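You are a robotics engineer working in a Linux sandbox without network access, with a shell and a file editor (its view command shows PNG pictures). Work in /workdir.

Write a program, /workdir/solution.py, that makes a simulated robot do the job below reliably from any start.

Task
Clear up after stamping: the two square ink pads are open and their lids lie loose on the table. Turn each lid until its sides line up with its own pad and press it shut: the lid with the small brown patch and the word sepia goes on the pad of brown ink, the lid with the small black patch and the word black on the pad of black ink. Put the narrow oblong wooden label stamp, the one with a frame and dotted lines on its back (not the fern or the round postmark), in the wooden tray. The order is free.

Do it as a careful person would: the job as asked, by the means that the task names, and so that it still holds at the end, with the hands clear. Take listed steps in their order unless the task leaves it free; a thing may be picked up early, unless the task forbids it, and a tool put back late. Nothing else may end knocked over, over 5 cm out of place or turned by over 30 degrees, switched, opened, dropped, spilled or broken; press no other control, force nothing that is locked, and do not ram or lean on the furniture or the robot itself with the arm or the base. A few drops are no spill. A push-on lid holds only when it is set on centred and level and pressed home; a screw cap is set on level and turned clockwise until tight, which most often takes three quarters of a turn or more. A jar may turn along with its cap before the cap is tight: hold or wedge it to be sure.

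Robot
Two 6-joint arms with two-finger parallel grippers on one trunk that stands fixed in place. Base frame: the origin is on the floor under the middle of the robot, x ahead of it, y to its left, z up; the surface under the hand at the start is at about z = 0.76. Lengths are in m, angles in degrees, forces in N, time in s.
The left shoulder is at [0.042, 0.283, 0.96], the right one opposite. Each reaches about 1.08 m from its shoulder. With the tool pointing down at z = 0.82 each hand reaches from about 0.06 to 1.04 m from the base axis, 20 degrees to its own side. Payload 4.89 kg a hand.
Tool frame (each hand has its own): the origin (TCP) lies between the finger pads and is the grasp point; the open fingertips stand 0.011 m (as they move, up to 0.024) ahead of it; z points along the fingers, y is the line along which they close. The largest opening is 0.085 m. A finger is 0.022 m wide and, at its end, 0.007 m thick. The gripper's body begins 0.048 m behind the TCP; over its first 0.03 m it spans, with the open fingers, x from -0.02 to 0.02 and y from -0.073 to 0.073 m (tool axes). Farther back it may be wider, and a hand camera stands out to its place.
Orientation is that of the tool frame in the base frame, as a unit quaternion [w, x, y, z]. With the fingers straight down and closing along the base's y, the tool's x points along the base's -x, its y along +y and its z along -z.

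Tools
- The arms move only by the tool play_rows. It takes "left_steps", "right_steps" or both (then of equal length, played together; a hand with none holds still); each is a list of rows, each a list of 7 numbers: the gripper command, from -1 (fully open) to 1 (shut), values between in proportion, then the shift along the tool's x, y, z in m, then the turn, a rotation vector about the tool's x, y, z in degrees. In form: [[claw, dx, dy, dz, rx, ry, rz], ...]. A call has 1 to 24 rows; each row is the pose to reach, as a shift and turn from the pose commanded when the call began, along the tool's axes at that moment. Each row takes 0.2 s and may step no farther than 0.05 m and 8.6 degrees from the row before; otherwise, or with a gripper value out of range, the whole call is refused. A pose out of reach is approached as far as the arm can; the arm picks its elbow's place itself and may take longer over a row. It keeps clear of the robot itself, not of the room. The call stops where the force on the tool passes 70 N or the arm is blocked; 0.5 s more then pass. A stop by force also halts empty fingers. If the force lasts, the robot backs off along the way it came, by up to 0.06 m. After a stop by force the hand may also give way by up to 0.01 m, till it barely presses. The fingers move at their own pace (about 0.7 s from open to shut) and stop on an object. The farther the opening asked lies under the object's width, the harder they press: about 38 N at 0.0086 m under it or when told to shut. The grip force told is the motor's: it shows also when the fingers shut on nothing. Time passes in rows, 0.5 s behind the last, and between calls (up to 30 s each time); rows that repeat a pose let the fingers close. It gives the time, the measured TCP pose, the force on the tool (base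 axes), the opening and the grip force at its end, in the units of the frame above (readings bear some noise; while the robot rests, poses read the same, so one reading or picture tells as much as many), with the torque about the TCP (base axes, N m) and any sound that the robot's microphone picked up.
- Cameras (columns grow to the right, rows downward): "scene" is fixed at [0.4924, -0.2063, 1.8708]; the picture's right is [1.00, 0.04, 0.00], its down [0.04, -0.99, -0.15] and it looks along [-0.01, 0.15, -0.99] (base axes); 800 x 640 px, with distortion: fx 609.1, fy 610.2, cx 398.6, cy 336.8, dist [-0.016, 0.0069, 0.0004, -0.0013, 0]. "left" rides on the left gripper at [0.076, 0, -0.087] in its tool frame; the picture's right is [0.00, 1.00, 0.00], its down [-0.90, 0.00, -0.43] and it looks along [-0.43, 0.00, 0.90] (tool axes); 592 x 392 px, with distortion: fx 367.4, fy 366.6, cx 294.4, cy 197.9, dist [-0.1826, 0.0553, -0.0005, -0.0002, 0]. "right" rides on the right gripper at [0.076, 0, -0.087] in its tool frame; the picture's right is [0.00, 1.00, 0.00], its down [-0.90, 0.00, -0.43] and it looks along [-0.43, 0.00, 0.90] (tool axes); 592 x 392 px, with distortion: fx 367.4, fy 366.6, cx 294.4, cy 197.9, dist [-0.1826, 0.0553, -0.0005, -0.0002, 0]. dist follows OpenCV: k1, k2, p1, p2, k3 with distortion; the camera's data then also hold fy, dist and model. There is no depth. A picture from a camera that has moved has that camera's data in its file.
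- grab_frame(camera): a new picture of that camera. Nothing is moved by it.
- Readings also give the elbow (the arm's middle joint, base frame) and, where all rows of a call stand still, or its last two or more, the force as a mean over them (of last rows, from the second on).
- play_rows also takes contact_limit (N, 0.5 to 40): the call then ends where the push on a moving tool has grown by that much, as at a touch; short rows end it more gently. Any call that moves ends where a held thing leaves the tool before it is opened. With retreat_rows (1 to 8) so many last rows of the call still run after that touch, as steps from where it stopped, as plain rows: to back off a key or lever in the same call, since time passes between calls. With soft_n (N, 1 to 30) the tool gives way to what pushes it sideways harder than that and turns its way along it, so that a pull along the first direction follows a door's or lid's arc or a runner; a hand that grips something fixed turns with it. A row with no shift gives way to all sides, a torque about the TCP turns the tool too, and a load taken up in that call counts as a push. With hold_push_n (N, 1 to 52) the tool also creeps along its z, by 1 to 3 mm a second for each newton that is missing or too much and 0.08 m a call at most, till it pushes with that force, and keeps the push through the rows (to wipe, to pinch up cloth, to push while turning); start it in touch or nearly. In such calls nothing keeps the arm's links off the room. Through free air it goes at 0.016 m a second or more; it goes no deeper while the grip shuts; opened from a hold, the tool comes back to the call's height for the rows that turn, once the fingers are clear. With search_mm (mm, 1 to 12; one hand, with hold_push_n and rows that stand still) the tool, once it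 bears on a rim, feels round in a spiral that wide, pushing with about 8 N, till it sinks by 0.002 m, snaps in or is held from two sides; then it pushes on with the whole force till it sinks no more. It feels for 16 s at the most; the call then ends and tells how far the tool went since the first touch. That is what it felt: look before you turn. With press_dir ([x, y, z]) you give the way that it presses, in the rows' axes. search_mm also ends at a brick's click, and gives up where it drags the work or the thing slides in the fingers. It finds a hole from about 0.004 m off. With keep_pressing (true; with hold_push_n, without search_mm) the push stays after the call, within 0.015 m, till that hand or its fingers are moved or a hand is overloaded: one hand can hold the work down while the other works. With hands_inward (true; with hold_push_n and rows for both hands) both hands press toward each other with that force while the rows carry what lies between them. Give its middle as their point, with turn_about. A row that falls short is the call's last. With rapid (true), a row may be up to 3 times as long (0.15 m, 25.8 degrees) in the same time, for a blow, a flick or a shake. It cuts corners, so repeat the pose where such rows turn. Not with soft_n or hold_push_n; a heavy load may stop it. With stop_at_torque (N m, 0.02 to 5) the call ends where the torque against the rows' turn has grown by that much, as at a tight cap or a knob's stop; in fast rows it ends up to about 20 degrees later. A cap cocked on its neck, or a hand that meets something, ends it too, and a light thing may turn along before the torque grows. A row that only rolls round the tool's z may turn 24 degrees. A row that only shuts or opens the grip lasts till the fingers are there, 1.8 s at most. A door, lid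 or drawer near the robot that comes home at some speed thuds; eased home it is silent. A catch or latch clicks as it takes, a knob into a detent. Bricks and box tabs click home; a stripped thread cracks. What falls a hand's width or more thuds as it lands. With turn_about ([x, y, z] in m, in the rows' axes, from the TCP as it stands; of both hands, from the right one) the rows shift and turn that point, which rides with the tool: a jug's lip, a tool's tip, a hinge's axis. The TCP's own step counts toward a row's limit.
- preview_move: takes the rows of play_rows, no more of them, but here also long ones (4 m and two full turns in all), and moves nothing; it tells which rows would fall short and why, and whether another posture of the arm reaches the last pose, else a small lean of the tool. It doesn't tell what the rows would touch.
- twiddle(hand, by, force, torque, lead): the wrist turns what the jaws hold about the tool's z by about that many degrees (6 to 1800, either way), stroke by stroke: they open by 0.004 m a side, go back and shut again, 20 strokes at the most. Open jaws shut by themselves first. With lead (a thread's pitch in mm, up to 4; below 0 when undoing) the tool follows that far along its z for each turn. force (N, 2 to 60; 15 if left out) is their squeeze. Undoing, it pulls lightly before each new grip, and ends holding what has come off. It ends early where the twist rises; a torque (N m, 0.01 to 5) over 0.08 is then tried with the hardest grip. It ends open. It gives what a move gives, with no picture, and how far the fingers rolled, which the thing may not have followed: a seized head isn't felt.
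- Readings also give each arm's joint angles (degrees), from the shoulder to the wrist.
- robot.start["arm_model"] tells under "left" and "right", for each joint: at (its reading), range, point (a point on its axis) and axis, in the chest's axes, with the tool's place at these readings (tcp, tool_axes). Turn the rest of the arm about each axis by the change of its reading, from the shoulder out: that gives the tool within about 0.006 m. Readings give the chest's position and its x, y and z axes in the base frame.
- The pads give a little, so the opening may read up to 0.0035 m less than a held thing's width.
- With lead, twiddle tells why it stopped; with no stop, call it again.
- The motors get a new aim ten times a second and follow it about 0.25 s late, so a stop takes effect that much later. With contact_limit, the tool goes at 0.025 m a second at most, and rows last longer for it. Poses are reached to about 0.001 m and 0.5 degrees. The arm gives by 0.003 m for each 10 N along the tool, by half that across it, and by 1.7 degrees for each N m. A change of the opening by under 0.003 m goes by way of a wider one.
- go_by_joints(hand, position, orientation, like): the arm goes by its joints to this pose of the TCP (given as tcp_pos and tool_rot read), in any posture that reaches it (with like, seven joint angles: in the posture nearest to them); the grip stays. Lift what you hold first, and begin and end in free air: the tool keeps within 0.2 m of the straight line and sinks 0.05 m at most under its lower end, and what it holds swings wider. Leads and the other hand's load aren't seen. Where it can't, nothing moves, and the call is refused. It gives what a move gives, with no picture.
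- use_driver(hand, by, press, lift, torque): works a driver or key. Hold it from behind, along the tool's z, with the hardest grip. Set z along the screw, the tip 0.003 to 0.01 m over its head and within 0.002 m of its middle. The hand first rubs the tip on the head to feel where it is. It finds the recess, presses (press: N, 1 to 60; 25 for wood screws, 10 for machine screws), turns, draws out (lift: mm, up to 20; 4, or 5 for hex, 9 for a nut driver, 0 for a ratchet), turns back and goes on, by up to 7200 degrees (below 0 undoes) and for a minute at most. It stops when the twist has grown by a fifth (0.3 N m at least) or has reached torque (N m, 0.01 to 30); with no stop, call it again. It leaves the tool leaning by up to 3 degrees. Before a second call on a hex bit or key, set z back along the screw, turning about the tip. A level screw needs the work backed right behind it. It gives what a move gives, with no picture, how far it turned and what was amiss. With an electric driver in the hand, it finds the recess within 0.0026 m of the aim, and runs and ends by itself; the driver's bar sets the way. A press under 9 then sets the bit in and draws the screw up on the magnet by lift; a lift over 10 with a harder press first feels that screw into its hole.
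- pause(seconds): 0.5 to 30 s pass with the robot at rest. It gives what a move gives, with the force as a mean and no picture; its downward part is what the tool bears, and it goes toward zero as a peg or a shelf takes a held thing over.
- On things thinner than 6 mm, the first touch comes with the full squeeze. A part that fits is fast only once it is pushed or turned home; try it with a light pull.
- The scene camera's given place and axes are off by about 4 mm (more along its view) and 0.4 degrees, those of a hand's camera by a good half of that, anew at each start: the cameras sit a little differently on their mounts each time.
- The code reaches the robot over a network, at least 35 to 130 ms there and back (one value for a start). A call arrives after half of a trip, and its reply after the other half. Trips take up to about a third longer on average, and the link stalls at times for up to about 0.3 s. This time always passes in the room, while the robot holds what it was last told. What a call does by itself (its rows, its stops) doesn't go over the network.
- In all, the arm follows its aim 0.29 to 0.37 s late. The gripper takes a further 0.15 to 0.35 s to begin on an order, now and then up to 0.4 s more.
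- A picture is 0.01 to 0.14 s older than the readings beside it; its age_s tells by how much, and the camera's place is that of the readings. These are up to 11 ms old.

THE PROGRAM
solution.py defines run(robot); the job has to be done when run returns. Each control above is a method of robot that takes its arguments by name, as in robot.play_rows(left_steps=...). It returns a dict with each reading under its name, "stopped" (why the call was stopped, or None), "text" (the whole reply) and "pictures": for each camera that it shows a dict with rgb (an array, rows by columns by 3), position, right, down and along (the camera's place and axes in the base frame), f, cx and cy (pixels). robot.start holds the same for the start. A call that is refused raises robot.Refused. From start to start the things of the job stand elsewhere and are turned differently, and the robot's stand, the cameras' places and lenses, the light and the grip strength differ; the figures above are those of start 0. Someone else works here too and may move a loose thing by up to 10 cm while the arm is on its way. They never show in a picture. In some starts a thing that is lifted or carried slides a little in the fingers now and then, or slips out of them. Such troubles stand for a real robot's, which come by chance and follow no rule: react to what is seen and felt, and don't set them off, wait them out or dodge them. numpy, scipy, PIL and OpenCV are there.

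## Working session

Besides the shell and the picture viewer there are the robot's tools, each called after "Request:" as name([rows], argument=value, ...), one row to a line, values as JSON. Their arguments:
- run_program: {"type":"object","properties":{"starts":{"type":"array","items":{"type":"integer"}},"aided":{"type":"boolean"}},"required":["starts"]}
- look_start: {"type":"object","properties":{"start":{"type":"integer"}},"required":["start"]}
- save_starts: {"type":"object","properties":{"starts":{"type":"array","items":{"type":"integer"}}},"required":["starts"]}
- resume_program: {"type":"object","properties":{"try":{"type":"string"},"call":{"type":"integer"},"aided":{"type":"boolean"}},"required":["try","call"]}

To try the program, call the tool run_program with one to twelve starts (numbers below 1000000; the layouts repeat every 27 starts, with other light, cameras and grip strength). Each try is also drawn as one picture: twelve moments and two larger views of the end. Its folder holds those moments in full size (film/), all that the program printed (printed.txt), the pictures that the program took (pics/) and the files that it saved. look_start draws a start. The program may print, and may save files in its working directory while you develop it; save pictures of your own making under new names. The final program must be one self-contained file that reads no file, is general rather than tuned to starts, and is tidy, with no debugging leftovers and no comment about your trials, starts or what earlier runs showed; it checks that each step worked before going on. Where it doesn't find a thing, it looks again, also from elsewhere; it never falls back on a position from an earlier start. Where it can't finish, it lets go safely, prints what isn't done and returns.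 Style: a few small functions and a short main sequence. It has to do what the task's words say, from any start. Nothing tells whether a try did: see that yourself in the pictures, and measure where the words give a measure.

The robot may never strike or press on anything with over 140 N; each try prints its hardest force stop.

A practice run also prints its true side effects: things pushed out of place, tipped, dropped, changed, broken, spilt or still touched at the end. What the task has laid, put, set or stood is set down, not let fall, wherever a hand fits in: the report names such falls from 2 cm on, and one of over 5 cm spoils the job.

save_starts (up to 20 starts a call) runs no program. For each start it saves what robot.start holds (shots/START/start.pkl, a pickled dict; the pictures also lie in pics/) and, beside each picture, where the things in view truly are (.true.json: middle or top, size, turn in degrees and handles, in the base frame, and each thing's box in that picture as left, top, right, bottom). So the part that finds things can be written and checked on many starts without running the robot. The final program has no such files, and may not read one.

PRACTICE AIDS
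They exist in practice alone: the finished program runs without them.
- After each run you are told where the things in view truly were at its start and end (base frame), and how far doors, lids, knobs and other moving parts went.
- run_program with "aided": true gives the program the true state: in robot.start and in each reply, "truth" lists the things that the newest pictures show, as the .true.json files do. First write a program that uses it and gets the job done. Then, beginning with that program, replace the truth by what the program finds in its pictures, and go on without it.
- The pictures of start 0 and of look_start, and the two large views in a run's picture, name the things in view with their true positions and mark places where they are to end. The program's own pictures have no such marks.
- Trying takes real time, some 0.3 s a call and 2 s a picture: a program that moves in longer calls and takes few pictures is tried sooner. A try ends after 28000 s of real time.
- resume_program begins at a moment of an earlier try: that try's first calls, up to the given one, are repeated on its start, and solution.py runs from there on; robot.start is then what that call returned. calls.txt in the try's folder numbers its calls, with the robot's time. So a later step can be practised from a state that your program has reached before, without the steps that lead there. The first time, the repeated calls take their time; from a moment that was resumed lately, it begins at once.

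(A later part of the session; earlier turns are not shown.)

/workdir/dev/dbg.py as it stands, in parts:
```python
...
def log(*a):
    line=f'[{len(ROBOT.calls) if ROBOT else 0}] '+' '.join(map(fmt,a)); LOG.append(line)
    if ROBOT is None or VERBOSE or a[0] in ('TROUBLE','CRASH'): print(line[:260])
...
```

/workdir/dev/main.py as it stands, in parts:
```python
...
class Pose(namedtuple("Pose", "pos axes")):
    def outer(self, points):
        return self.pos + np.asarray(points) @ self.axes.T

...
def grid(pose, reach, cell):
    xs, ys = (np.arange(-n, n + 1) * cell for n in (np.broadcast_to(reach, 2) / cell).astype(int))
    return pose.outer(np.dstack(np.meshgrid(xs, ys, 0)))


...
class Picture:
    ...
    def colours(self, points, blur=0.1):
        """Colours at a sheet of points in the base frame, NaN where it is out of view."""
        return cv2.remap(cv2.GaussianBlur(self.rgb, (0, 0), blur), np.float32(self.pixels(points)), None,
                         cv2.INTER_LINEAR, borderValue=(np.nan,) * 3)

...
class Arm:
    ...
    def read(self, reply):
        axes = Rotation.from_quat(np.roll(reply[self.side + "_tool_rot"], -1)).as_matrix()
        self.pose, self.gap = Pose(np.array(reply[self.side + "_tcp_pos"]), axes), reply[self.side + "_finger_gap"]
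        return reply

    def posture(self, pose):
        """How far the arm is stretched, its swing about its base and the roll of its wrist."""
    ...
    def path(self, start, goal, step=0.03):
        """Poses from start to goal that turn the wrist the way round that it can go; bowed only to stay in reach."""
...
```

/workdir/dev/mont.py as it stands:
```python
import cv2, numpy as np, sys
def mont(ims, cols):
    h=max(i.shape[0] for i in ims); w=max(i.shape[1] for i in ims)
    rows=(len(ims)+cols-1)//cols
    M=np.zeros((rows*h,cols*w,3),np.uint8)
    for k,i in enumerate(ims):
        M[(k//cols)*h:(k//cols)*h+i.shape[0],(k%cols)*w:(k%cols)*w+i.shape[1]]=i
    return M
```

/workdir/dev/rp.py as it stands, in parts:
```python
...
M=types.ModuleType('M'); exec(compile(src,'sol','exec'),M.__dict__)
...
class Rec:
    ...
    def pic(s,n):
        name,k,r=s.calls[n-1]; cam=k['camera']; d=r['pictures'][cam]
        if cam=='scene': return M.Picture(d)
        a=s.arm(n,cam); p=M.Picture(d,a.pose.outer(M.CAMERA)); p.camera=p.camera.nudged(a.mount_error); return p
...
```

Request:
run_program(starts=[23,24,3,4,5,7,8,9,11,12,18,19])

```text
start 23: the program ran to its end; ended at 442 s after 239 calls; force stops 0; side effects: none; picture: runs/012_start23/film.png
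truly, at the start (base frame, m): label rubber stamp middle [0.355, 0.001, 0.772], turned 2.0 degrees; paper tray top [0.362, -0.343, 0.764], turned 18.0 degrees; ink pad middle [0.919, 0.168, 0.769], turned -92.0 degrees; ink pad middle [0.893, 0.046, 0.769], turned 121.0 degrees; heat tool power key middle [0.648, -0.33, 0.805], slid to -0.0 (shut 0.0, open 0.002); heat tool middle [0.656, -0.33, 0.782], turned 180.0 degrees; music paper slip middle [0.585, -0.14, 0.763]; felt pen middle [0.602, -0.056, 0.77], turned 87.0 degrees; dotted paper strip middle [0.669, 0.291, 0.763]; wooden tray middle [0.362, -0.343, 0.771], turned 18.0 degrees; pen cap middle [0.666, -0.06, 0.768], turned 87.0 degrees; ink pad lid middle [0.56, 0.15, 0.768], turned -55.0 degrees; mechanical pencil middle [0.649, -0.045, 0.768], turned -5.0 degrees; catalogue page middle [0.741, 0.299, 0.763]; mug middle [0.6, -0.51, 0.807], turned 110.0 degrees; scoring stylus middle [0.676, 0.081, 0.767], turned -167.0 degrees
truly, at the end (base frame, m): label rubber stamp middle [0.365, -0.349, 0.776], turned 108.0 degrees; paper tray top [0.362, -0.343, 0.764], turned 18.0 degrees; ink pad middle [0.92, 0.167, 0.769], turned -92.0 degrees; ink pad middle [0.893, 0.045, 0.769], turned 121.0 degrees; mug middle [0.6, -0.51, 0.807], turned 110.0 degrees; wooden tray middle [0.362, -0.343, 0.771], turned 18.0 degrees; punch lever middle [0.569, 0.78, 0.834], turned to -0.0 degrees (shut 0.0, open 17.0); heat tool power key middle [0.648, -0.33, 0.805], slid to -0.0 (shut 0.0, open 0.002); floral pocket blank middle [0.6, 0.635, 0.762]; heat tool middle [0.656, -0.33, 0.782], turned 180.0 degrees; lever tag punch middle [0.595, 0.78, 0.788], turned -90.0 degrees
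truly, parts that move: heat tool power key slides from 0 (shut) to 2 (open) mm: -0 at the start, -0 to -0 on the way, -0 at the end; punch lever turns from 0 (shut) to 17 (open) degrees: -0 at the start, -0 to -0 on the way, -0 at the end
[34] TROUBLE the label stamp has been moved
[70] TROUBLE the arm was stopped: stopped in row 10 (right hand): the held thing left the tool; the commanded pose is now the measured one

start 24: the program ran to its end; ended at 306 s after 173 calls; force stops 0; side effects: none; picture: runs/012_start24/film.png
truly, at the start (base frame, m): label rubber stamp middle [0.244, 0.162, 0.772], turned 178.0 degrees; paper tray top [0.33, -0.166, 0.764], turned 26.0 degrees; ink pad middle [0.845, 0.169, 0.769], turned 24.0 degrees; ink pad middle [0.84, 0.049, 0.769], turned 103.0 degrees; music paper slip middle [0.535, -0.14, 0.763]; heat tool power key middle [0.598, -0.33, 0.805], slid to -0.0 (shut 0.0, open 0.002); pen cap middle [0.616, -0.06, 0.768], turned 87.0 degrees; heat tool middle [0.606, -0.33, 0.782], turned 180.0 degrees; felt pen middle [0.552, -0.056, 0.77], turned 87.0 degrees; mechanical pencil middle [0.599, -0.045, 0.768], turned -5.0 degrees; clear ballpoint pen middle [0.723, -0.048, 0.766], turned 15.0 degrees; rose patterned paper middle [0.741, -0.082, 0.763]; glue bottle middle [0.75, 0.007, 0.845], turned -90.0 degrees; bone folder middle [0.564, 0.015, 0.765], turned -155.0 degrees; dotted paper strip middle [0.619, 0.291, 0.763]; catalogue page middle [0.691, 0.299, 0.763]
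truly, at the end (base frame, m): label rubber stamp middle [0.332, -0.164, 0.776], turned -154.0 degrees; paper tray top [0.33, -0.166, 0.764], turned 26.0 degrees; ink pad middle [0.845, 0.168, 0.769], turned 25.0 degrees; ink pad middle [0.84, 0.049, 0.769], turned 103.0 degrees; mug middle [0.55, -0.51, 0.807], turned 110.0 degrees; heat tool power key middle [0.598, -0.33, 0.805], slid to -0.0 (shut 0.0, open 0.002); heat tool middle [0.606, -0.33, 0.782], turned 180.0 degrees; wooden tray middle [0.33, -0.166, 0.771], turned 26.0 degrees; music paper slip middle [0.535, -0.14, 0.763]
truly, parts that move: heat tool power key slides from 0 (shut) to 2 (open) mm: -0 at the start, -0 to -0 on the way, -0 at the end

start 3: the program ran to its end; ended at 354 s after 207 calls; force stops 0; side effects: none; picture: runs/012_start3/film.png
truly, at the start (base frame, m): label rubber stamp middle [0.354, -0.018, 0.772], turned 138.0 degrees; paper tray top [0.352, -0.359, 0.764], turned 50.0 degrees; ink pad middle [0.919, 0.168, 0.769], turned -92.0 degrees; ink pad middle [0.889, 0.062, 0.769], turned 80.0 degrees; dotted paper strip middle [0.669, 0.291, 0.763]; music paper slip middle [0.585, -0.14, 0.763]; catalogue page middle [0.741, 0.299, 0.763]; felt pen middle [0.602, -0.056, 0.77], turned 87.0 degrees; heat tool power key middle [0.648, -0.33, 0.805], slid to -0.0 (shut 0.0, open 0.002); ink pad lid middle [0.56, 0.15, 0.768], turned -55.0 degrees; mechanical pencil middle [0.649, -0.045, 0.768], turned -5.0 degrees; pen cap middle [0.666, -0.06, 0.768], turned 87.0 degrees; heat tool middle [0.656, -0.33, 0.782], turned 180.0 degrees; bone folder middle [0.614, 0.015, 0.765], turned -155.0 degrees; scoring stylus middle [0.676, 0.081,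 0.767], turned -167.0 degrees; glue stopper pin middle [0.787, 0.133, 0.771], turned -102.0 degrees
truly, at the end (base frame, m): label rubber stamp middle [0.352, -0.358, 0.776], turned -39.0 degrees; paper tray top [0.352, -0.359, 0.764], turned 50.0 degrees; ink pad middle [0.919, 0.168, 0.769], turned -92.0 degrees; ink pad middle [0.889, 0.062, 0.769], turned 80.0 degrees; mug middle [0.6, -0.51, 0.807], turned 110.0 degrees; wooden tray middle [0.352, -0.359, 0.771], turned 50.0 degrees; heat tool power key middle [0.648, -0.33, 0.805], slid to -0.0 (shut 0.0, open 0.002); floral pocket blank middle [0.6, 0.635, 0.762]; heat tool middle [0.656, -0.33, 0.782], turned 180.0 degrees
truly, parts that move: heat tool power key slides from 0 (shut) to 2 (open) mm: -0 at the start, -0 to -0 on the way, -0 at the end
[40] TROUBLE the arm was stopped: stopped in row 17 (right hand): the held thing left the tool; the commanded pose is now the measured one

start 4: the program ran to its end; ended at 322 s after 177 calls; force stops 0; side effects: none; picture: runs/012_start4/film.png
truly, at the start (base frame, m): label rubber stamp middle [0.344, -0.106, 0.772], turned -136.0 degrees; paper tray top [0.326, -0.465, 0.764], turned -55.0 degrees; ink pad middle [0.854, 0.166, 0.769], turned -114.0 degrees; ink pad middle [0.867, 0.045, 0.769], turned 32.0 degrees; dotted paper strip middle [0.619, 0.291, 0.763]; catalogue page middle [0.69, 0.299, 0.763]; heat tool power key middle [0.598, -0.33, 0.805], slid to -0.0 (shut 0.0, open 0.002); heat tool middle [0.606, -0.33, 0.782], turned 180.0 degrees; ink pad lid middle [0.51, 0.15, 0.768], turned -55.0 degrees; glue stopper pin middle [0.737, 0.133, 0.771], turned -102.0 degrees; scoring stylus middle [0.626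, 0.081, 0.767], turned -167.0 degrees; mug middle [0.55, -0.51, 0.807], turned 110.0 degrees; music paper slip middle [0.535, -0.14, 0.763]; kraft trade card middle [0.854, 0.267, 0.763]; glue bottle middle [0.75, 0.007, 0.845], turned -90.0 degrees; bone folder middle [0.564, 0.015, 0.765], turned -155.0 degrees
truly, at the end (base frame, m): label rubber stamp middle [0.328, -0.467, 0.776], turned 36.0 degrees; paper tray top [0.326, -0.465, 0.764], turned -55.0 degrees; ink pad middle [0.854, 0.164, 0.769], turned -114.0 degrees; ink pad middle [0.869, 0.045, 0.769], turned 32.0 degrees; mug middle [0.55, -0.51, 0.807], turned 110.0 degrees; heat tool power key middle [0.598, -0.33, 0.805], slid to -0.0 (shut 0.0, open 0.002); wooden tray middle [0.326, -0.465, 0.771], turned -55.0 degrees; floral pocket blank middle [0.55, 0.635, 0.762]; heat tool middle [0.606, -0.33, 0.782], turned 180.0 degrees; lever tag punch middle [0.545, 0.78, 0.788], turned -90.0 degrees; kraft tag middle [0.69, 0.625, 0.763]; music paper slip middle [0.535, -0.14, 0.763]
truly, parts that move: heat tool power key slides from 0 (shut) to 2 (open) mm: -0 at the start, -0 to -0 on the way, -0 at the end

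start 5: the program ran to its end; ended at 303 s after 171 calls; force stops 0; side effects: none; picture: runs/012_start5/film.png
truly, at the start (base frame, m): label rubber stamp middle [0.422, -0.098, 0.774], turned -42.0 degrees; paper tray top [0.307, -0.37, 0.764], turned -26.0 degrees; ink pad middle [0.869, 0.118, 0.769], turned -92.0 degrees; ink pad middle [0.861, -0.013, 0.769], turned -104.0 degrees; heat tool power key middle [0.598, -0.38, 0.805], slid to -0.0 (shut 0.0, open 0.002); heat tool middle [0.606, -0.38, 0.782], turned 180.0 degrees; ink pad lid middle [0.51, 0.1, 0.768], turned -55.0 degrees; dotted paper strip middle [0.619, 0.241, 0.763]; music paper slip middle [0.535, -0.19, 0.763]; pen cap middle [0.616, -0.11, 0.768], turned 87.0 degrees; mechanical pencil middle [0.598, -0.095, 0.768], turned -5.0 degrees; catalogue page middle [0.691, 0.249, 0.763]; felt pen middle [0.552, -0.106, 0.77], turned 87.0 degrees; rose patterned paper middle [0.741, -0.132, 0.763]; clear ballpoint pen middle [0.723, -0.098, 0.766], turned 15.0 degrees; scoring stylus middle [0.626, 0.031, 0.767], turned -167.0 degrees
truly, at the end (base frame, m): label rubber stamp middle [0.327, -0.331, 0.776], turned -117.0 degrees; paper tray top [0.307, -0.37, 0.764], turned -26.0 degrees; ink pad middle [0.868, 0.117, 0.769], turned -92.0 degrees; ink pad middle [0.86, -0.013, 0.769], turned -103.0 degrees; punch lever middle [0.519, 0.73, 0.834], turned to -0.0 degrees (shut 0.0, open 17.0); heat tool power key middle [0.598, -0.38, 0.805], slid to -0.0 (shut 0.0, open 0.002); mug middle [0.55, -0.56, 0.807], turned 110.0 degrees; heat tool middle [0.606, -0.38, 0.782], turned 180.0 degrees; floral pocket blank middle [0.55, 0.585, 0.762]; wooden tray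 middle [0.307, -0.37, 0.771], turned -26.0 degrees; lever tag punch middle [0.545, 0.73, 0.788], turned -90.0 degrees; music paper slip middle [0.535, -0.19, 0.763]; kraft tag middle [0.69, 0.575, 0.763]
truly, parts that move: heat tool power key slides from 0 (shut) to 2 (open) mm: -0 at the start, -0 to -0 on the way, -0 at the end; punch lever turns from 0 (shut) to 17 (open) degrees: -0 at the start, -0 to -0 on the way, -0 at the end

start 7: the program ran to its end; ended at 305 s after 172 calls; force stops 0; side effects: none; picture: runs/012_start7/film.png
truly, at the start (base frame, m): label rubber stamp middle [0.341, 0.068, 0.772], turned 7.0 degrees; paper tray top [0.366, -0.296, 0.764], turned -105.0 degrees; ink pad middle [0.912, 0.188, 0.769], turned -173.0 degrees; ink pad middle [0.898, 0.088, 0.769], turned -85.0 degrees; heat tool power key middle [0.648, -0.28, 0.805], slid to -0.0 (shut 0.0, open 0.002); heat tool middle [0.656, -0.28, 0.782], turned 180.0 degrees; music paper slip middle [0.585, -0.09, 0.763]; dotted paper strip middle [0.669, 0.341, 0.763]; catalogue page middle [0.741, 0.349, 0.763]; felt pen middle [0.602, -0.006, 0.77], turned 87.0 degrees; pen cap middle [0.666, -0.01, 0.768], turned 87.0 degrees; mechanical pencil middle [0.649, 0.005, 0.768], turned -5.0 degrees; mug middle [0.6, -0.46, 0.807], turned 110.0 degrees; wooden tray middle [0.366, -0.296, 0.771], turned -105.0 degrees; rose patterned paper middle [0.791, -0.032, 0.763]; clear ballpoint pen middle [0.773, 0.002, 0.766], turned 15.0 degrees
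truly, at the end (base frame, m): label rubber stamp middle [0.376, -0.298, 0.776], turned 166.0 degrees; paper tray top [0.366, -0.296, 0.764], turned -105.0 degrees; ink pad middle [0.913, 0.188, 0.769], turned -173.0 degrees; ink pad middle [0.899, 0.089, 0.769], turned -85.0 degrees; mug middle [0.6, -0.46, 0.807], turned 110.0 degrees; wooden tray middle [0.366, -0.296, 0.771], turned -105.0 degrees; heat tool power key middle [0.648, -0.28, 0.805], slid to -0.0 (shut 0.0, open 0.002); floral pocket blank middle [0.6, 0.685, 0.762]; heat tool middle [0.656, -0.28, 0.782], turned 180.0 degrees
truly, parts that move: heat tool power key slides from 0 (shut) to 2 (open) mm: -0 at the start, -0 to -0 on the way, -0 at the end

start 8: the program ran to its end; ended at 353 s after 215 calls; force stops 0; side effects: none; picture: runs/012_start8/film.png
truly, at the start (base frame, m): label rubber stamp middle [0.421, 0.013, 0.772], turned -43.0 degrees; paper tray top [0.341, -0.35, 0.764], turned -8.0 degrees; ink pad middle [0.919, 0.168, 0.769], turned -92.0 degrees; ink pad middle [0.898, 0.038, 0.769], turned -85.0 degrees; dotted paper strip middle [0.669, 0.291, 0.763]; catalogue page middle [0.741, 0.299, 0.763]; heat tool power key middle [0.648, -0.33, 0.805], slid to -0.0 (shut 0.0, open 0.002); ink pad lid middle [0.56, 0.15, 0.768], turned -55.0 degrees; heat tool middle [0.656, -0.33, 0.782], turned 180.0 degrees; music paper slip middle [0.585, -0.14, 0.763]; scoring stylus middle [0.676, 0.081, 0.767], turned -167.0 degrees; glue stopper pin middle [0.787, 0.133, 0.771], turned -102.0 degrees; felt pen middle [0.602, -0.056, 0.77], turned 87.0 degrees; kraft trade card middle [0.904, 0.267, 0.763]; mug middle [0.6, -0.51, 0.807], turned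 110.0 degrees; pen cap middle [0.666, -0.06, 0.768], turned 87.0 degrees
truly, at the end (base frame, m): label rubber stamp middle [0.339, -0.349, 0.776], turned -99.0 degrees; paper tray top [0.341, -0.35, 0.764], turned -8.0 degrees; ink pad middle [0.919, 0.167, 0.769], turned -92.0 degrees; ink pad middle [0.898, 0.038, 0.769], turned -85.0 degrees; mug middle [0.6, -0.51, 0.807], turned 110.0 degrees; wooden tray middle [0.341, -0.35, 0.771], turned -8.0 degrees; heat tool power key middle [0.648, -0.33, 0.805], slid to -0.0 (shut 0.0, open 0.002); punch lever middle [0.569, 0.78, 0.834], turned to -0.0 degrees (shut 0.0, open 17.0); floral pocket blank middle [0.6, 0.635, 0.762]; heat tool middle [0.656, -0.33, 0.782], turned 180.0 degrees; lever tag punch middle [0.595, 0.78, 0.788], turned -90.0 degrees
truly, parts that move: heat tool power key slides from 0 (shut) to 2 (open) mm: -0 at the start, -0 to -0 on the way, -0 at the end; punch lever turns from 0 (shut) to 17 (open) degrees: -0 at the start, -0 to -0 on the way, -0 at the end
[161] TROUBLE the arm was stopped: stopped in row 12 (left hand): the held thing left the tool; the commanded pose is now the measured one

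start 9: the program ran to its end; ended at 295 s after 167 calls; force stops 0; side effects: none; picture: runs/012_start9/film.png
truly, at the start (base frame, m): label rubber stamp middle [0.256, -0.082, 0.772], turned -174.0 degrees; paper tray top [0.374, -0.306, 0.764], turned 146.0 degrees; ink pad middle [0.88, 0.216, 0.769], turned 92.0 degrees; ink pad middle [0.898, 0.088, 0.769], turned -85.0 degrees; dotted paper strip middle [0.669, 0.341, 0.763]; catalogue page middle [0.741, 0.349, 0.763]; music paper slip middle [0.585, -0.09, 0.763]; ink pad lid middle [0.56, 0.2, 0.768], turned -55.0 degrees; glue stopper pin middle [0.787, 0.183, 0.771], turned -102.0 degrees; heat tool power key middle [0.648, -0.28, 0.805], slid to -0.0 (shut 0.0, open 0.002); scoring stylus middle [0.676, 0.131, 0.767], turned -167.0 degrees; felt pen middle [0.602, -0.006, 0.77], turned 87.0 degrees; kraft trade card middle [0.904, 0.317, 0.763]; heat tool middle [0.656, -0.28, 0.782], turned 180.0 degrees; mechanical pencil middle [0.649, 0.005, 0.768], turned -5.0 degrees; pen cap middle [0.666, -0.01, 0.768], turned 87.0 degrees
truly, at the end (base frame, m): label rubber stamp middle [0.376, -0.299, 0.776], turned 144.0 degrees; paper tray top [0.374, -0.306, 0.764], turned 146.0 degrees; ink pad middle [0.881, 0.216, 0.769], turned 92.0 degrees; ink pad middle [0.898, 0.087, 0.769], turned -85.0 degrees; mug middle [0.6, -0.46, 0.807], turned 110.0 degrees; wooden tray middle [0.374, -0.306, 0.771], turned 146.0 degrees; heat tool power key middle [0.648, -0.28, 0.805], slid to -0.0 (shut 0.0, open 0.002); floral pocket blank middle [0.6, 0.685, 0.762]; heat tool middle [0.656, -0.28, 0.782], turned 180.0 degrees
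truly, parts that move: heat tool power key slides from 0 (shut) to 2 (open) mm: -0 at the start, -0 to -0 on the way, -0 at the end

start 11: the program ran to its end; ended at 335 s after 201 calls; force stops 0; side effects: none; picture: runs/012_start11/film.png
truly, at the start (base frame, m): label rubber stamp middle [0.251, 0.02, 0.772], turned 26.0 degrees; paper tray top [0.379, -0.324, 0.765], turned 4.0 degrees; ink pad middle [0.846, 0.121, 0.769], turned -3.0 degrees; ink pad middle [0.844, 0.006, 0.769], turned 101.0 degrees; music paper slip middle [0.535, -0.19, 0.763]; heat tool power key middle [0.598, -0.38, 0.805], slid to -0.0 (shut 0.0, open 0.002); felt pen middle [0.552, -0.106, 0.77], turned 87.0 degrees; wooden tray middle [0.379, -0.324, 0.772], turned 4.0 degrees; heat tool middle [0.606, -0.38, 0.782], turned 180.0 degrees; pen cap middle [0.616, -0.11, 0.768], turned 87.0 degrees; mechanical pencil middle [0.599, -0.094, 0.768], turned -5.0 degrees; dotted paper strip middle [0.619, 0.241, 0.763]; bone folder middle [0.564, -0.035, 0.765], turned -155.0 degrees; catalogue page middle [0.69, 0.249, 0.763]; clear ballpoint pen middle [0.723, -0.098, 0.766], turned 15.0 degrees; ink pad lid middle [0.51, 0.1, 0.768], turned -55.0 degrees
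truly, at the end (base frame, m): label rubber stamp middle [0.378, -0.325, 0.777], turned 3.0 degrees; paper tray top [0.379, -0.324, 0.765], turned 4.0 degrees; ink pad middle [0.847, 0.12, 0.769], turned -3.0 degrees; ink pad middle [0.844, 0.006, 0.769], turned 101.0 degrees; punch lever middle [0.519, 0.73, 0.834], turned to -0.0 degrees (shut 0.0, open 17.0); heat tool power key middle [0.598, -0.38, 0.805], slid to -0.0 (shut 0.0, open 0.002); mug middle [0.55, -0.56, 0.807], turned 110.0 degrees; wooden tray middle [0.379, -0.324, 0.772], turned 4.0 degrees; heat tool middle [0.606, -0.38, 0.782], turned 180.0 degrees; floral pocket blank middle [0.55, 0.585, 0.762]; lever tag punch middle [0.545, 0.73, 0.788], turned -90.0 degrees; music paper slip middle [0.535, -0.19, 0.763]; kraft tag middle [0.69, 0.575, 0.763]
truly, parts that move: heat tool power key slides from 0 (shut) to 2 (open) mm: -0 at the start, -0 to -0 on the way, -0 at the end; punch lever turns from 0 (shut) to 17 (open) degrees: -0 at the start, -0 to -0 on the way, -0 at the end
[36] TROUBLE the label stamp has been moved

start 12: the program ran to its end; ended at 411 s after 229 calls; force stops 0; side effects: none; picture: runs/012_start12/film.png
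truly, at the start (base frame, m): label rubber stamp middle [0.253, -0.263, 0.772], turned 129.0 degrees; paper tray top [0.416, -0.439, 0.764], turned -9.0 degrees; ink pad middle [0.884, 0.116, 0.769], turned -66.0 degrees; ink pad middle [0.898, -0.012, 0.769], turned -85.0 degrees; heat tool power key middle [0.648, -0.38, 0.805], slid to -0.0 (shut 0.0, open 0.002); heat tool middle [0.656, -0.38, 0.782], turned 180.0 degrees; music paper slip middle [0.585, -0.19, 0.763]; ink pad lid middle [0.56, 0.1, 0.768], turned -55.0 degrees; pen cap middle [0.666, -0.11, 0.768], turned 87.0 degrees; mug middle [0.6, -0.56, 0.807], turned 110.0 degrees; felt pen middle [0.602, -0.106, 0.77], turned 87.0 degrees; mechanical pencil middle [0.648, -0.095, 0.768], turned -5.0 degrees; scoring stylus middle [0.676, 0.031, 0.767], turned -167.0 degrees; ink pad lid middle [0.4, 0.07, 0.766], turned -125.0 degrees; bone folder middle [0.614, -0.035, 0.765], turned -155.0 degrees; rose patterned paper middle [0.791, -0.132, 0.763]
truly, at the end (base frame, m): label rubber stamp middle [0.416, -0.446, 0.776], turned 81.0 degrees; paper tray top [0.416, -0.439, 0.764], turned -9.0 degrees; ink pad middle [0.885, 0.115, 0.769], turned -66.0 degrees; ink pad middle [0.898, -0.012, 0.769], turned -85.0 degrees; wooden tray middle [0.416, -0.439, 0.771], turned -9.0 degrees; punch lever middle [0.569, 0.73, 0.834], turned to -0.0 degrees (shut 0.0, open 17.0); heat tool power key middle [0.648, -0.38, 0.805], slid to -0.0 (shut 0.0, open 0.002); mug middle [0.6, -0.56, 0.807], turned 110.0 degrees; floral pocket blank middle [0.6, 0.585, 0.762]; heat tool middle [0.656, -0.38, 0.782], turned 180.0 degrees; lever tag punch middle [0.595, 0.73, 0.788], turned -90.0 degrees; music paper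 slip middle [0.585, -0.19, 0.763]
truly, parts that move: heat tool power key slides from 0 (shut) to 2 (open) mm: -0 at the start, -0 to -0 on the way, -0 at the end; punch lever turns from 0 (shut) to 17 (open) degrees: -0 at the start, -0 to -0 on the way, -0 at the end
[32] TROUBLE the label stamp has been moved
[131] TROUBLE the arm was stopped: stopped in row 16 (left hand): the held thing left the tool; the commanded pose is now the measured one

start 18: the program ran to its end; ended at 337 s after 190 calls; force stops 0; side effects: none; picture: runs/012_start18/film.png
truly, at the start (base frame, m): label rubber stamp middle [0.217, 0.121, 0.772], turned 95.0 degrees; paper tray top [0.373, -0.375, 0.764], turned 10.0 degrees; ink pad middle [0.829, 0.104, 0.769], turned 62.0 degrees; ink pad middle [0.884, -0.004, 0.769], turned 178.0 degrees; heat tool power key middle [0.598, -0.38, 0.805], slid to -0.0 (shut 0.0, open 0.002); heat tool middle [0.606, -0.38, 0.782], turned 180.0 degrees; dotted paper strip middle [0.619, 0.241, 0.763]; catalogue page middle [0.691, 0.249, 0.763]; ink pad lid middle [0.51, 0.1, 0.768], turned -55.0 degrees; music paper slip middle [0.535, -0.19, 0.763]; pen cap middle [0.616, -0.11, 0.768], turned 87.0 degrees; rose patterned paper middle [0.741, -0.132, 0.763]; clear ballpoint pen middle [0.723, -0.098, 0.766], turned 15.0 degrees; glue bottle middle [0.75, -0.043, 0.845], turned -90.0 degrees; mechanical pencil middle [0.598, -0.095, 0.768], turned -5.0 degrees; scoring stylus middle [0.626, 0.031, 0.767], turned -167.0 degrees
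truly, at the end (base frame, m): label rubber stamp middle [0.376, -0.375, 0.776], turned 99.0 degrees; paper tray top [0.373, -0.375, 0.764], turned 10.0 degrees; ink pad middle [0.829, 0.105, 0.769], turned 62.0 degrees; ink pad middle [0.886, -0.004, 0.769], turned 178.0 degrees; heat tool power key middle [0.598, -0.38, 0.805], slid to -0.0 (shut 0.0, open 0.002); wooden tray middle [0.373, -0.375, 0.771], turned 10.0 degrees; mug middle [0.55, -0.56, 0.807], turned 110.0 degrees; heat tool middle [0.606, -0.38, 0.782], turned 180.0 degrees; music paper slip middle [0.535, -0.19, 0.763]
truly, parts that move: heat tool power key slides from 0 (shut) to 2 (open) mm: -0 at the start, -0 to -0 on the way, -0 at the end
[11] TROUBLE the arm could not get there

start 19: the program ran to its end; ended at 336 s after 186 calls; force stops 0; side effects: none; picture: runs/012_start19/film.png
truly, at the start (base frame, m): label rubber stamp middle [0.227, 0.098, 0.772], turned -32.0 degrees; paper tray top [0.327, -0.143, 0.764], turned -172.0 degrees; ink pad middle [0.869, 0.168, 0.769], turned -92.0 degrees; ink pad middle [0.868, 0.047, 0.769], turned 12.0 degrees; dotted paper strip middle [0.619, 0.291, 0.763]; catalogue page middle [0.691, 0.299, 0.763]; music paper slip middle [0.535, -0.14, 0.763]; heat tool power key middle [0.598, -0.33, 0.805], slid to -0.0 (shut 0.0, open 0.002); felt pen middle [0.552, -0.056, 0.77], turned 87.0 degrees; heat tool middle [0.606, -0.33, 0.782], turned 180.0 degrees; pen cap middle [0.616, -0.06, 0.768], turned 87.0 degrees; kraft tag middle [0.69, 0.625, 0.763]; mechanical pencil middle [0.599, -0.045, 0.768], turned -5.0 degrees; floral pocket blank middle [0.55, 0.635, 0.762]; binder clip jaw middle [0.848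, 0.478, 0.772], turned to -0.0 degrees (shut 0.0, open 30.0); binder clip middle [0.853, 0.481, 0.768], turned -152.0 degrees
truly, at the end (base frame, m): label rubber stamp middle [0.329, -0.148, 0.776], turned -81.0 degrees; paper tray top [0.327, -0.143, 0.764], turned -172.0 degrees; ink pad middle [0.869, 0.168, 0.769], turned -91.0 degrees; ink pad middle [0.868, 0.046, 0.769], turned 12.0 degrees; mug middle [0.55, -0.51, 0.807], turned 110.0 degrees; heat tool power key middle [0.598, -0.33, 0.805], slid to -0.0 (shut 0.0, open 0.002); heat tool middle [0.606, -0.33, 0.782], turned 180.0 degrees; music paper slip middle [0.535, -0.14, 0.763]; wooden tray middle [0.327, -0.143, 0.771], turned -172.0 degrees
truly, parts that move: heat tool power key slides from 0 (shut) to 2 (open) mm: -0 at the start, -0 to -0 on the way, -0 at the end; binder clip jaw turns from 0 (shut) to 30 (open) degrees: -0 at the start, -0 to -0 on the way, -0 at the end
[11] TROUBLE the arm could not get there
```

```bash
cd /workdir/dev && ls ../runs/012_start23 ../runs/012_start23/film | head -40; cat > summ.py <<'EOF'
import sys,glob,re,os
for d in sorted(glob.glob(f'/workdir/runs/{sys.argv[1]}_*'),key=lambda d:int(d.split('start')[-1])):
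    L=open(d+'/log.txt').read(); f=lambda p:re.findall(p,L)
    print(os.path.basename(d),'cal',[x.split()[-1] for x in f(r'calibrated.*')],'plan',f(r'plan \d+ \((.*)\)'),'carry',f(r'carry (.*)'))
    print('    pressed',[re.sub(r'\s+',' ',x) for x in f(r'pressed (.*?\])')],'result',f(r'result (.*)'))
    for x in f(r'(\[\d+\]) hold change \((.*?)\)'):
        v=[float(t) for t in x[1].replace('|','').split()]
        if max(map(abs,v[:3]))>0.003 or max(map(abs,v[3:]))>3: print('    hold',*x)
EOF
python summ.py 012
```

```text
../runs/012_start23:
calls.txt
film
film.png
log.txt
pics
printed.txt
rec.pkl
solution.py

../runs/012_start23/film:
00_0s.png
01_17s.png
02_32s.png
03_71s.png
04_106s.png
05_136s.png
06_170s.png
07_213s.png
08_256s.png
09_328s.png
10_358s.png
11_442s.png
012_start3 cal ['0.092'] plan ['-5 0 0.056 0.025', '-5 0 0.009 0.025', '10 0 0.053 0.014', '10 0 0.016 0.013'] carry ['0.820', '0.820', '0.820', '0.990']
    pressed ['snap [ 0.0005 -0.0001 0.0008]', 'snap [0.0002 0.0006 0.0011]'] result ['(-0.0003 0.0003 0.0022 | 0.1 -0.4 0.3)', '(-0.0010 -0.0006 0.0023 | -0.0 0.5 0.1)']
    hold [140] 0.0012 -0.0003 -0.0032 | 0.0 1.5 0.2
012_start4 cal ['0.139'] plan ['-5 0 0.010 0.028', '-5 0 0.055 0.018', '-5 0 0.134 0.022'] carry ['0.820', '0.820', '0.990']
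    pressed ['snap [-0.0004 -0.0012 0.0005]', 'snap [0.0016 0.0002 0.0005]'] result ['(-0.0016 -0.0008 0.0003 | -0.1 -0.0 -0.3)', '(-0.0011 -0.0010 0.0001 | -0.2 -0.4 -0.7)']
012_start5 cal ['0.138'] plan ['-5 0 0.036 0.043', '0 0 0.090 0.009', '10 -0.200 0.135 0.013'] carry ['0.820', '0.820', '0.990']
    pressed ['snap [-0.0002 -0.0001 0.0005]', 'snap [ 0.0003 -0.0005 0.0007]'] result ['(-0.0001 -0.0005 -0.0010 | 0.1 0.1 -0.0)', '(0.0001 -0.0001 -0.0008 | 0.3 0.4 0.4)']
012_start7 cal ['0.130'] plan ['-5 0 0.055 0.029', '-10 0 0.080 0.017', '-10 -0.200 0.135 0.015'] carry ['0.820', '0.820', '0.990']
    pressed ['snap [ 0.0007 0. -0.0002]', 'snap [ 0.001 0.0007 -0.0001]'] result ['(-0.0003 -0.0011 -0.0009 | 0.3 -0.5 -0.4)', '(0.0002 -0.0011 -0.0003 | 0.4 0.8 -0.7)']
    hold [107] -0.0003 -0.0002 -0.0044 | -0.1 -1.2 -0.1
    hold [161] -0.0006 -0.0002 -0.0043 | -0.0 -8.0 0.1
012_start8 cal ['0.116'] plan ['-5 0 0.034 0.033', '10 0 0.055 0.014', '-20 -0.200 0.134 0.020', '-15 -0.200 0.012 0.015'] carry ['0.820', '0.820', '0.966', '0.966']
    pressed ['snap [ 0.0005 -0.0006 0.0008]', 'snap [ 0.0003 -0.0003 0.0006]'] result ['(0.0008 -0.0007 0.0001 | -0.0 -0.0 -0.3)', '(0.0003 -0.0003 0.0008 | -0.1 0.8 1.0)']
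    hold [203] -0.0000 -0.0001 -0.0017 | 0.0 -0.3 4.5
012_start9 cal ['0.165'] plan ['-5 0 0.009 0.024', '-5 0 0.062 0.029', '-15 -0.200 0.126 0.020'] carry ['0.820', '0.820', '0.966']
    pressed ['snap [0.001 0.0002 0.0017]', 'snap [ 0.0008 -0.0011 0.0014]'] result ['(-0.0001 -0.0019 0.0011 | -0.2 -0.3 -0.2)', '(-0.0011 -0.0007 0.0006 | -0.1 0.4 -0.5)']
012_start11 cal ['0.148'] plan ['-5 0 0.010 0.034', '-5 0 0.010 0.031', '-5 0 0.058 0.021', '-15 -0.200 0.009 0.021'] carry ['0.820', '0.820', '0.941']
    pressed ['snap [ 0.0009 -0.0003 0.0012]', 'snap [0.0003 0.0002 0.001 ]'] result ['(-0.0003 -0.0009 0.0010 | -0.4 0.3 -1.3)', '(0.0004 -0.0001 0.0014 | -0.0 0.7 1.4)']
012_start12 cal ['0.102'] plan ['-25 -0.200 0.007 0.026', '-5 0 0.015 0.021', '-5 0 0.058 0.030', '-5 0 0.001 0.030', '-20 -0.200 0.134 0.014'] carry ['0.820', '0.820', '0.820', '0.966']
    pressed ['snap [ 0.0008 -0.0005 0.0006]', 'snap [ 0.0004 -0.0006 0.0004]'] result ['(-0.0012 -0.0005 0.0005 | -0.2 -0.6 0.7)', '(-0.0005 0.0001 0.0005 | 0.2 0.1 -0.8)']
    hold [162] -0.0010 0.0000 -0.0047 | -0.2 -1.7 -0.1
012_start18 cal ['0.114'] plan ['-5 0 0.011 0.029', '-5 0 0.057 0.029', '-25 0 0.113 0.022'] carry ['0.820', '0.820', '0.941']
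    pressed ['snap [0.0007 0.0017 0.0005]', 'snap [ 0.0018 0. -0. ]'] result ['(0.0010 0.0001 -0.0005 | -0.5 -0.6 0.4)', '(-0.0006 -0.0018 -0.0007 | -0.1 -0.1 -0.6)']
012_start19 cal ['0.088'] plan ['-5 0 0.009 0.026', '0 0 0.055 0.014', '-10 0 0.066 0.023'] carry ['0.820', '0.820', '0.990']
    pressed ['snap [ 0.0001 -0.0002 0.0011]', 'snap [ 0.0002 -0.0008 0.0009]'] result ['(-0.0005 0.0001 0.0019 | 0.1 -0.9 -0.2)', '(-0.0009 0.0002 0.0021 | -0.2 -0.6 0.7)']
012_start23 cal ['0.119'] plan ['-5 0 0.049 0.026', '-5 0 0.047 0.026', '-5 0 0.011 0.033', '10 0 0.051 0.014', '-10 0 0.126 0.002'] carry ['0.820', '0.820', '0.820', '0.990']
    pressed ['snap [ 0.001 -0.0002 0.0011]', 'snap [-0.0002 -0.0002 0.0004]'] result ['(0.0013 -0.0006 0.0010 | 0.3 0.0 -0.2)', '(-0.0007 -0.0003 0.0006 | -0.3 -0.2 1.3)']
    hold [227] -0.0022 0.0001 -0.0088 | -0.0 -13.5 -0.1
012_start24 cal ['0.112'] plan ['-5 0 0.013 0.025', '-5 0 0.062 0.023', '-25 -0.200 0.057 0.023'] carry ['0.820', '0.820', '0.941']
    pressed ['snap [ 0.0002 -0.0002 0.0015]', 'snap [0. 0.0009 0.001 ]'] result ['(0.0002 -0.0006 0.0010 | 0.1 -1.0 0.5)', '(0.0007 -0.0002 0.0007 | -0.0 0.9 -0.4)']
```

View /workdir/runs/012_start23/film.png

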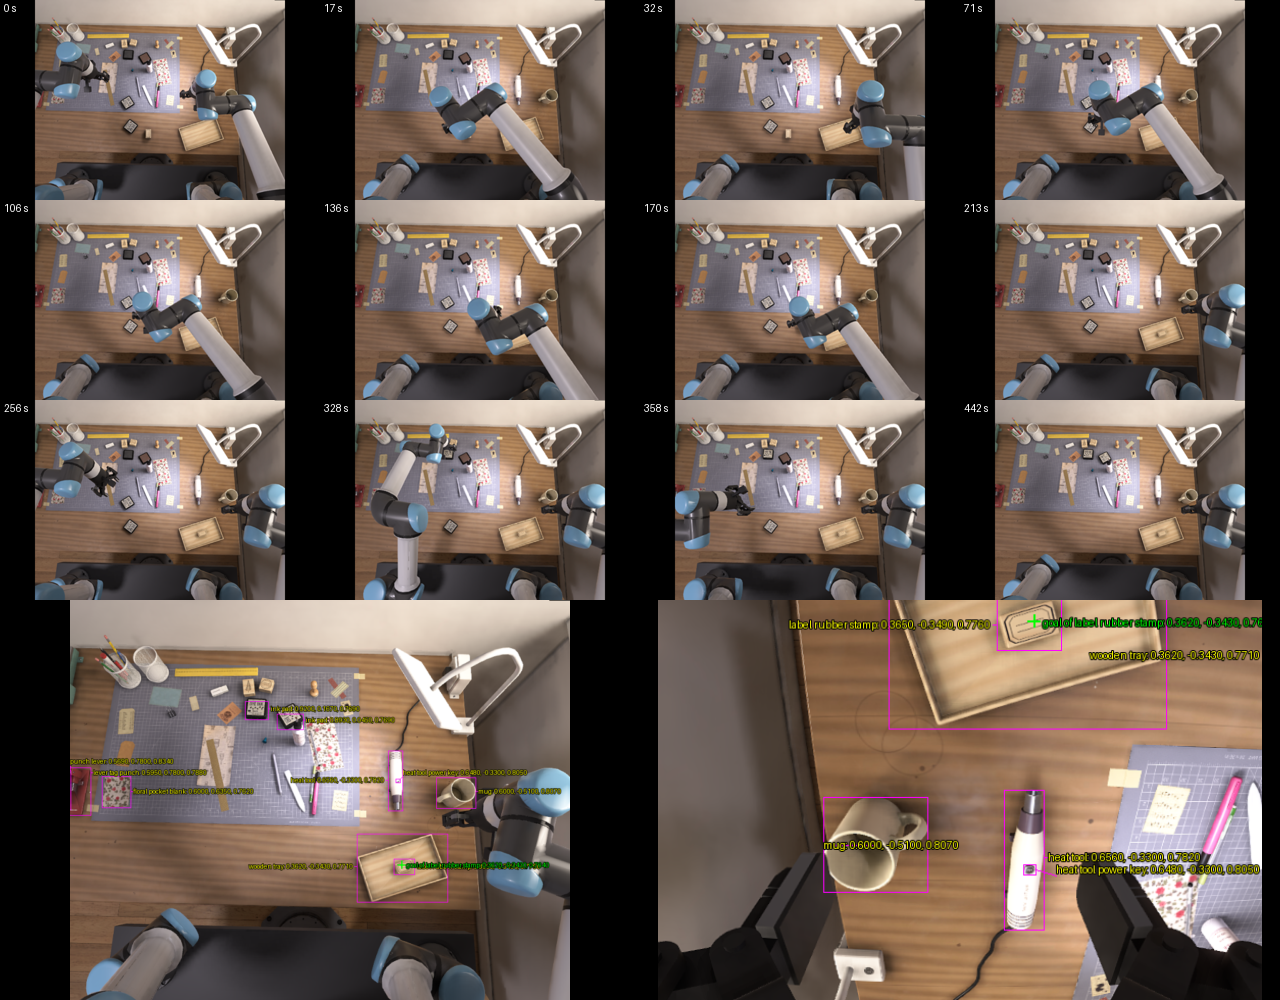

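```bash
cd /workdir/dev && cat > ends.py <<'EOF'
"""the two last lid pictures and the last stamp picture of every run of a batch"""
import sys,glob,os
from rp import *
rows=[]
for d in sorted(glob.glob(f'/workdir/runs/{sys.argv[1]}_*'),key=lambda d:int(d.split('start')[-1])):
    R=Rec(os.path.basename(d)); ims=[]
    for n in [int(x) for x in re.findall(r'\[(\d+)\] result',R.log)][-2:]:
        p=R.pic(n); m=re.findall(r'\[%d\] fit lid \(([-\d. ]+)\|'%n,R.log); c=np.array(m[-1].split(),float)
        ims.append(p.colours(M.grid(M.Pose(c,M.LEVEL),0.07,0.0009))[::-1])
    m=re.findall(r'\[(\d+)\] match label stamp [\d.]+ \(([-\d. ]+)\|',R.log)[-1]
    ims.append(R.pic(int(m[0])).colours(M.grid(M.Pose(np.array(m[1].split(),float),M.LEVEL),0.14,0.0018))[::-1])
    im=np.hstack([np.uint8(np.nan_to_num(i))[...,::-1] for i in ims]).copy(); cv2.putText(im,os.path.basename(d)[4:],(3,14),0,0.5,(0,255,0),1); rows.append(im)
cv2.imwrite('m0.png',mont(rows,3))
EOF
python ends.py 012
```

```text
(no output)
```

View /workdir/dev/m0.png

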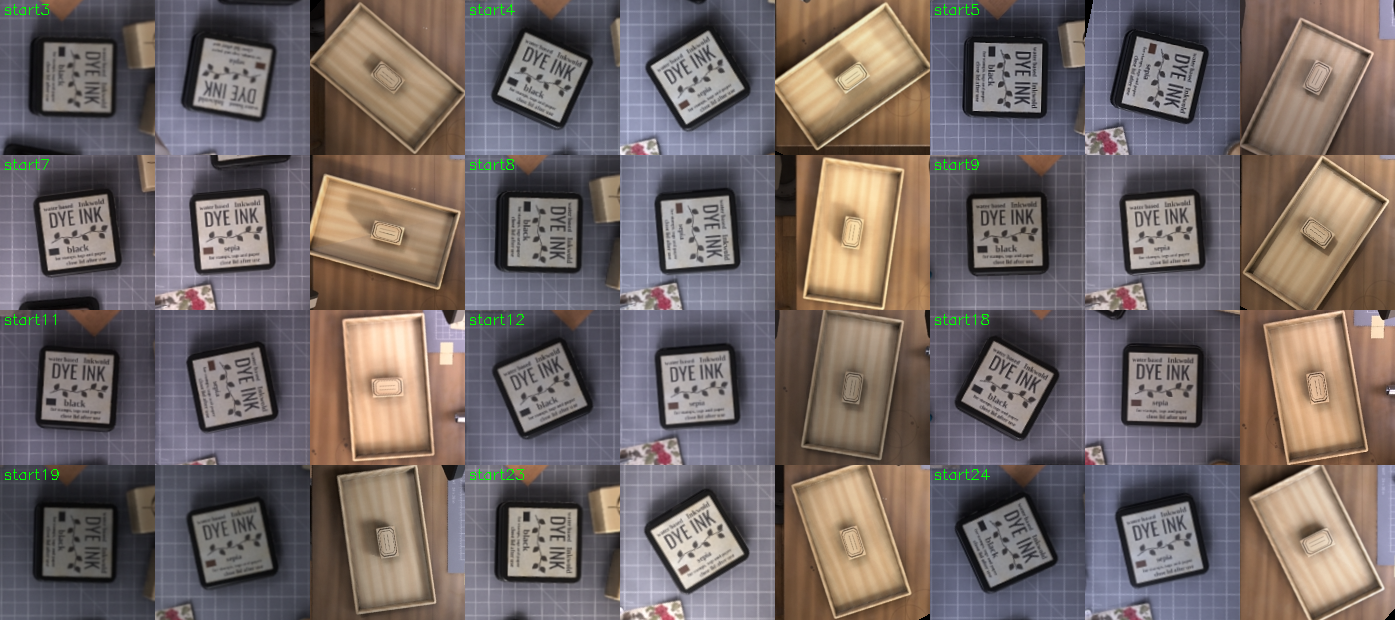

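```bash
cd /workdir/dev && grep -h "miss 0.0[1-9]" ../runs/012_*/log.txt | cut -c1-170 | uniq | head; python - <<'EOF'
from rp import *
for s in (18,19):
    R=Rec(f'012_start{s}'); n,k,r=R.calls[10]; print(r['text'][:300]); print(r['left_elbow'],r['right_elbow'],r['left_joint angles'],r['right_joint angles'])
for s,n in ((23,70),(3,40),(8,161),(12,131)):
    R=Rec(f'012_start{s}'); side='left' if n>100 else 'right'
    print(s,[R.calls[i][2].get(side+'_tcp_pos') for i in range(n-4,n)],[R.calls[i][2].get('time_s') for i in range(n-4,n)],R.calls[n-1][2].get('heard'))
    print([l[:90] for l in R.log.split('\n') if 'match' in l and n<int(l[1:l.index(']')])<n+14])
EOF
```

```text
[9] miss 0.020 (0.2086 0.2176 1.1120 | -120.0 -20.0 -180.0) (0.2145 0.2026 1.0994 | -120.2 -20.0 179.7) (0.752 64.486 -4.216)
[10] miss 0.019 (0.2086 0.2176 1.1120 | -120.0 -20.0 -180.0) (0.2144 0.2035 1.1000 | -120.2 -20.1 179.6) (0.752 64.486 -4.216)
[11] miss 0.019 (0.2086 0.2176 1.1120 | -120.0 -20.0 -180.0) (0.2144 0.2035 1.1001 | -120.2 -20.0 179.7) (0.752 64.486 -4.216)
[9] miss 0.017 (0.2030 0.2076 1.1120 | -120.0 -20.0 -180.0) (0.2090 0.1957 1.1021 | -122.1 -19.7 -179.8) (0.743 64.546 -4.273)
[10] miss 0.017 (0.2030 0.2076 1.1120 | -120.0 -20.0 -180.0) (0.2092 0.1956 1.1021 | -122.1 -19.7 -179.8) (0.743 64.546 -4.273)
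[11] miss 0.017 (0.2030 0.2076 1.1120 | -120.0 -20.0 -180.0) (0.2092 0.1956 1.1021 | -122.1 -19.7 -179.8) (0.743 64.546 -4.273)
time_s: 22.6
left_tcp_pos: [0.419, 0.581, 1.1007]
left_tool_rot: [0.0, 0.0, 1.0, 0.0]
left_ft_force: [0.3, -0.1, -0.1]
left_ft_torque: [-0.02, -0.02, -0.04]
left_finger_gap: 0.0855
left_grasp_force: 0.0
left_joint angles: [-44.1, -16.6, 0.0, 110.2, 93.6, 90.0, -44.1]
left_elbow: [-0.0193, 0.3305, 1.
[-0.0193, 0.3305, 1.3655] [0.1548, -0.2156, 1.3202] [-44.1, -16.6, 0.0, 110.2, 93.6, 90.0, -44.1] [63.4, 32.0, 0.0, 51.9, 64.0, 88.3, 3.3]
time_s: 19.8
left_tcp_pos: [0.4193, 0.5802, 1.1003]
left_tool_rot: [0.0, 0.0, 1.0, 0.0]
left_ft_force: [-0.8, -0.2, -0.4]
left_ft_torque: [-0.03, -0.02, 0.01]
left_finger_gap: 0.0851
left_grasp_force: 0.1
left_joint angles: [-44.0, -16.6, 0.0, 110.2, 93.6, 90.0, -44.0]
left_elbow: [-0.0212, 0.3298, 
[-0.0212, 0.3298, 1.3654] [0.1492, -0.226, 1.3271] [-44.0, -16.6, 0.0, 110.2, 93.6, 90.0, -44.0] [63.5, 30.3, 0.0, 54.4, 65.0, 88.2, 5.3]
23 [[0.3872, -0.181, 0.833], [0.3874, -0.1811, 0.8735], [0.391, -0.1733, 0.9889], [0.391, -0.1733, 0.989]] [125.6, 127.1, 128.9, 130.6] None
['[72] match tray 0.544 (0.3646 -0.3477 0.7900 | 108.0 0.0 0.0)', '[74] match label stamp 0.621 (0.4022 -0.0875 0.7850 | 27.0 0.0 0.0)', '[76] match label stamp 0.721 (0.4032 -0.0854 0.7850 | 27.0 0.0 0.0)']
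3 [[0.3541, -0.2125, 0.835], [0.3539, -0.2132, 0.8753], [0.363, -0.2065, 0.9894], [0.3629, -0.2064, 0.9895]] [68.9, 70.2, 72.0, 73.7] None
['[42] match tray 0.525 (0.3536 -0.3586 0.7900 | 141.0 0.0 0.0)', '[44] match label stamp 0.726 (0.3507 -0.1578 0.7850 | 75.0 0.0 0.0)']
8 [[0.5166, 0.075, 0.9648], [0.5166, 0.075, 1.0046], [0.5166, 0.075, 1.0045], [0.5166, 0.075, 1.0045]] [263.2, 264.5, 265.5, 266.6] None
['[163] match lid 0.825 (0.4461 0.0923 0.7715 | -84.0 0.0 0.0)', '[165] match lid 0.872 (0.4460 0.0926 0.7715 | -84.0 0.0 0.0)', '[167] match pad 0.916 (0.8978 0.0379 0.7745 | 3.0 0.0 0.0)']
12 [[0.7337, 0.1079, 0.8232], [0.7339, 0.1081, 0.8636], [0.7433, 0.1139, 0.9897], [0.7433, 0.1139, 0.9895]] [235.3, 236.7, 238.7, 239.9] None
['[133] match lid 0.855 (0.6755 0.1051 0.7715 | 6.0 0.0 0.0)', '[135] match pad 0.950 (0.8839 0.1155 0.7745 | 24.0 0.0 0.0)']
```

```bash
cd /workdir/dev && python - <<'EOF'
from rp import *
R=Rec('012_start18'); n,k,r=R.calls[10]; print([l for l in r['text'].split('\n') if not l.startswith(('left_','right_','chest'))]); print([k for k in r if k not in ('text',)])
import glob,os
# wrist places of the right arm that were reached
for d in sorted(glob.glob('/workdir/runs/012_*')):
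    R=Rec(os.path.basename(d)); a=M.Arm(R,'right'); W=[]
    for n,k,r in R.calls:
        if n!='grab_frame': a.read(r); W.append(np.r_[a.pose.outer(M.WRIST),a.pose.pos,a.posture(a.pose)])
    W=np.array(W); print(os.path.basename(d),W[W[:,7].argmax()].round(2),W[:,1].max().round(2))
EOF
```

```text
['time_s: 22.6', 'right hand out of reach, approached as far as the arm can: row 1 (row 1: the arm would meet the other arm; short by 0.02 m and 1.0 degrees)', "right joints allow a turn about the tool's z of: [50.0, -160.0]"]
['stopped', 'time_s', 'left_tcp_pos', 'left_tool_rot', 'left_ft_force', 'left_ft_torque', 'left_finger_gap', 'left_grasp_force', 'left_joint angles', 'left_elbow', 'right_tcp_pos', 'right_tool_rot', 'right_ft_force', 'right_ft_torque', 'right_finger_gap', 'right_grasp_force', 'right_joint angles', 'right_elbow', 'right hand out of reach, approached as far as the arm can', "right joints allow a turn about the tool's z of", 'chest position', 'chest axes', 'pictures']
012_start11 [ 0.11  0.05  1.34  0.17 -0.    1.11  0.53 67.52 66.27] 0.22
012_start12 [ 0.25 -0.1   1.34  0.19 -0.16  1.11  0.48 37.87  7.18] -0.1
012_start18 [ 0.26  0.27  1.33  0.21  0.2   1.1   0.73 63.44 -3.46] 0.27
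012_start19 [ 0.25  0.27  1.33  0.21  0.2   1.1   0.73 63.5  -5.28] 0.27
012_start23 [ 0.42  0.12  1.34  0.42  0.03  1.11  0.67 44.35 43.99] 0.13
012_start24 [  0.3    0.31   1.34   0.24   0.26   1.11   0.78  62.05 -16.05] 0.31
012_start3 [ 0.33  0.01  1.23  0.34 -0.01  0.99  0.47 42.56 95.43] 0.12
012_start4 [ 0.4   0.1   1.34  0.36  0.03  1.11  0.66 44.39 14.58] 0.1
012_start5 [  0.4   -0.08   1.23   0.41  -0.09   0.99   0.45  29.57 108.76] -0.01
012_start7 [  0.43   0.24   1.34   0.36   0.2    1.11   0.77  50.39 -19.3 ] 0.24
012_start8 [  0.54   0.17   1.34   0.47   0.13   1.11   0.77  40.83 -10.27] 0.17
012_start9 [  0.3    0.07   1.34   0.22   0.03   1.11   0.6   50.01 -18.78] 0.07
```

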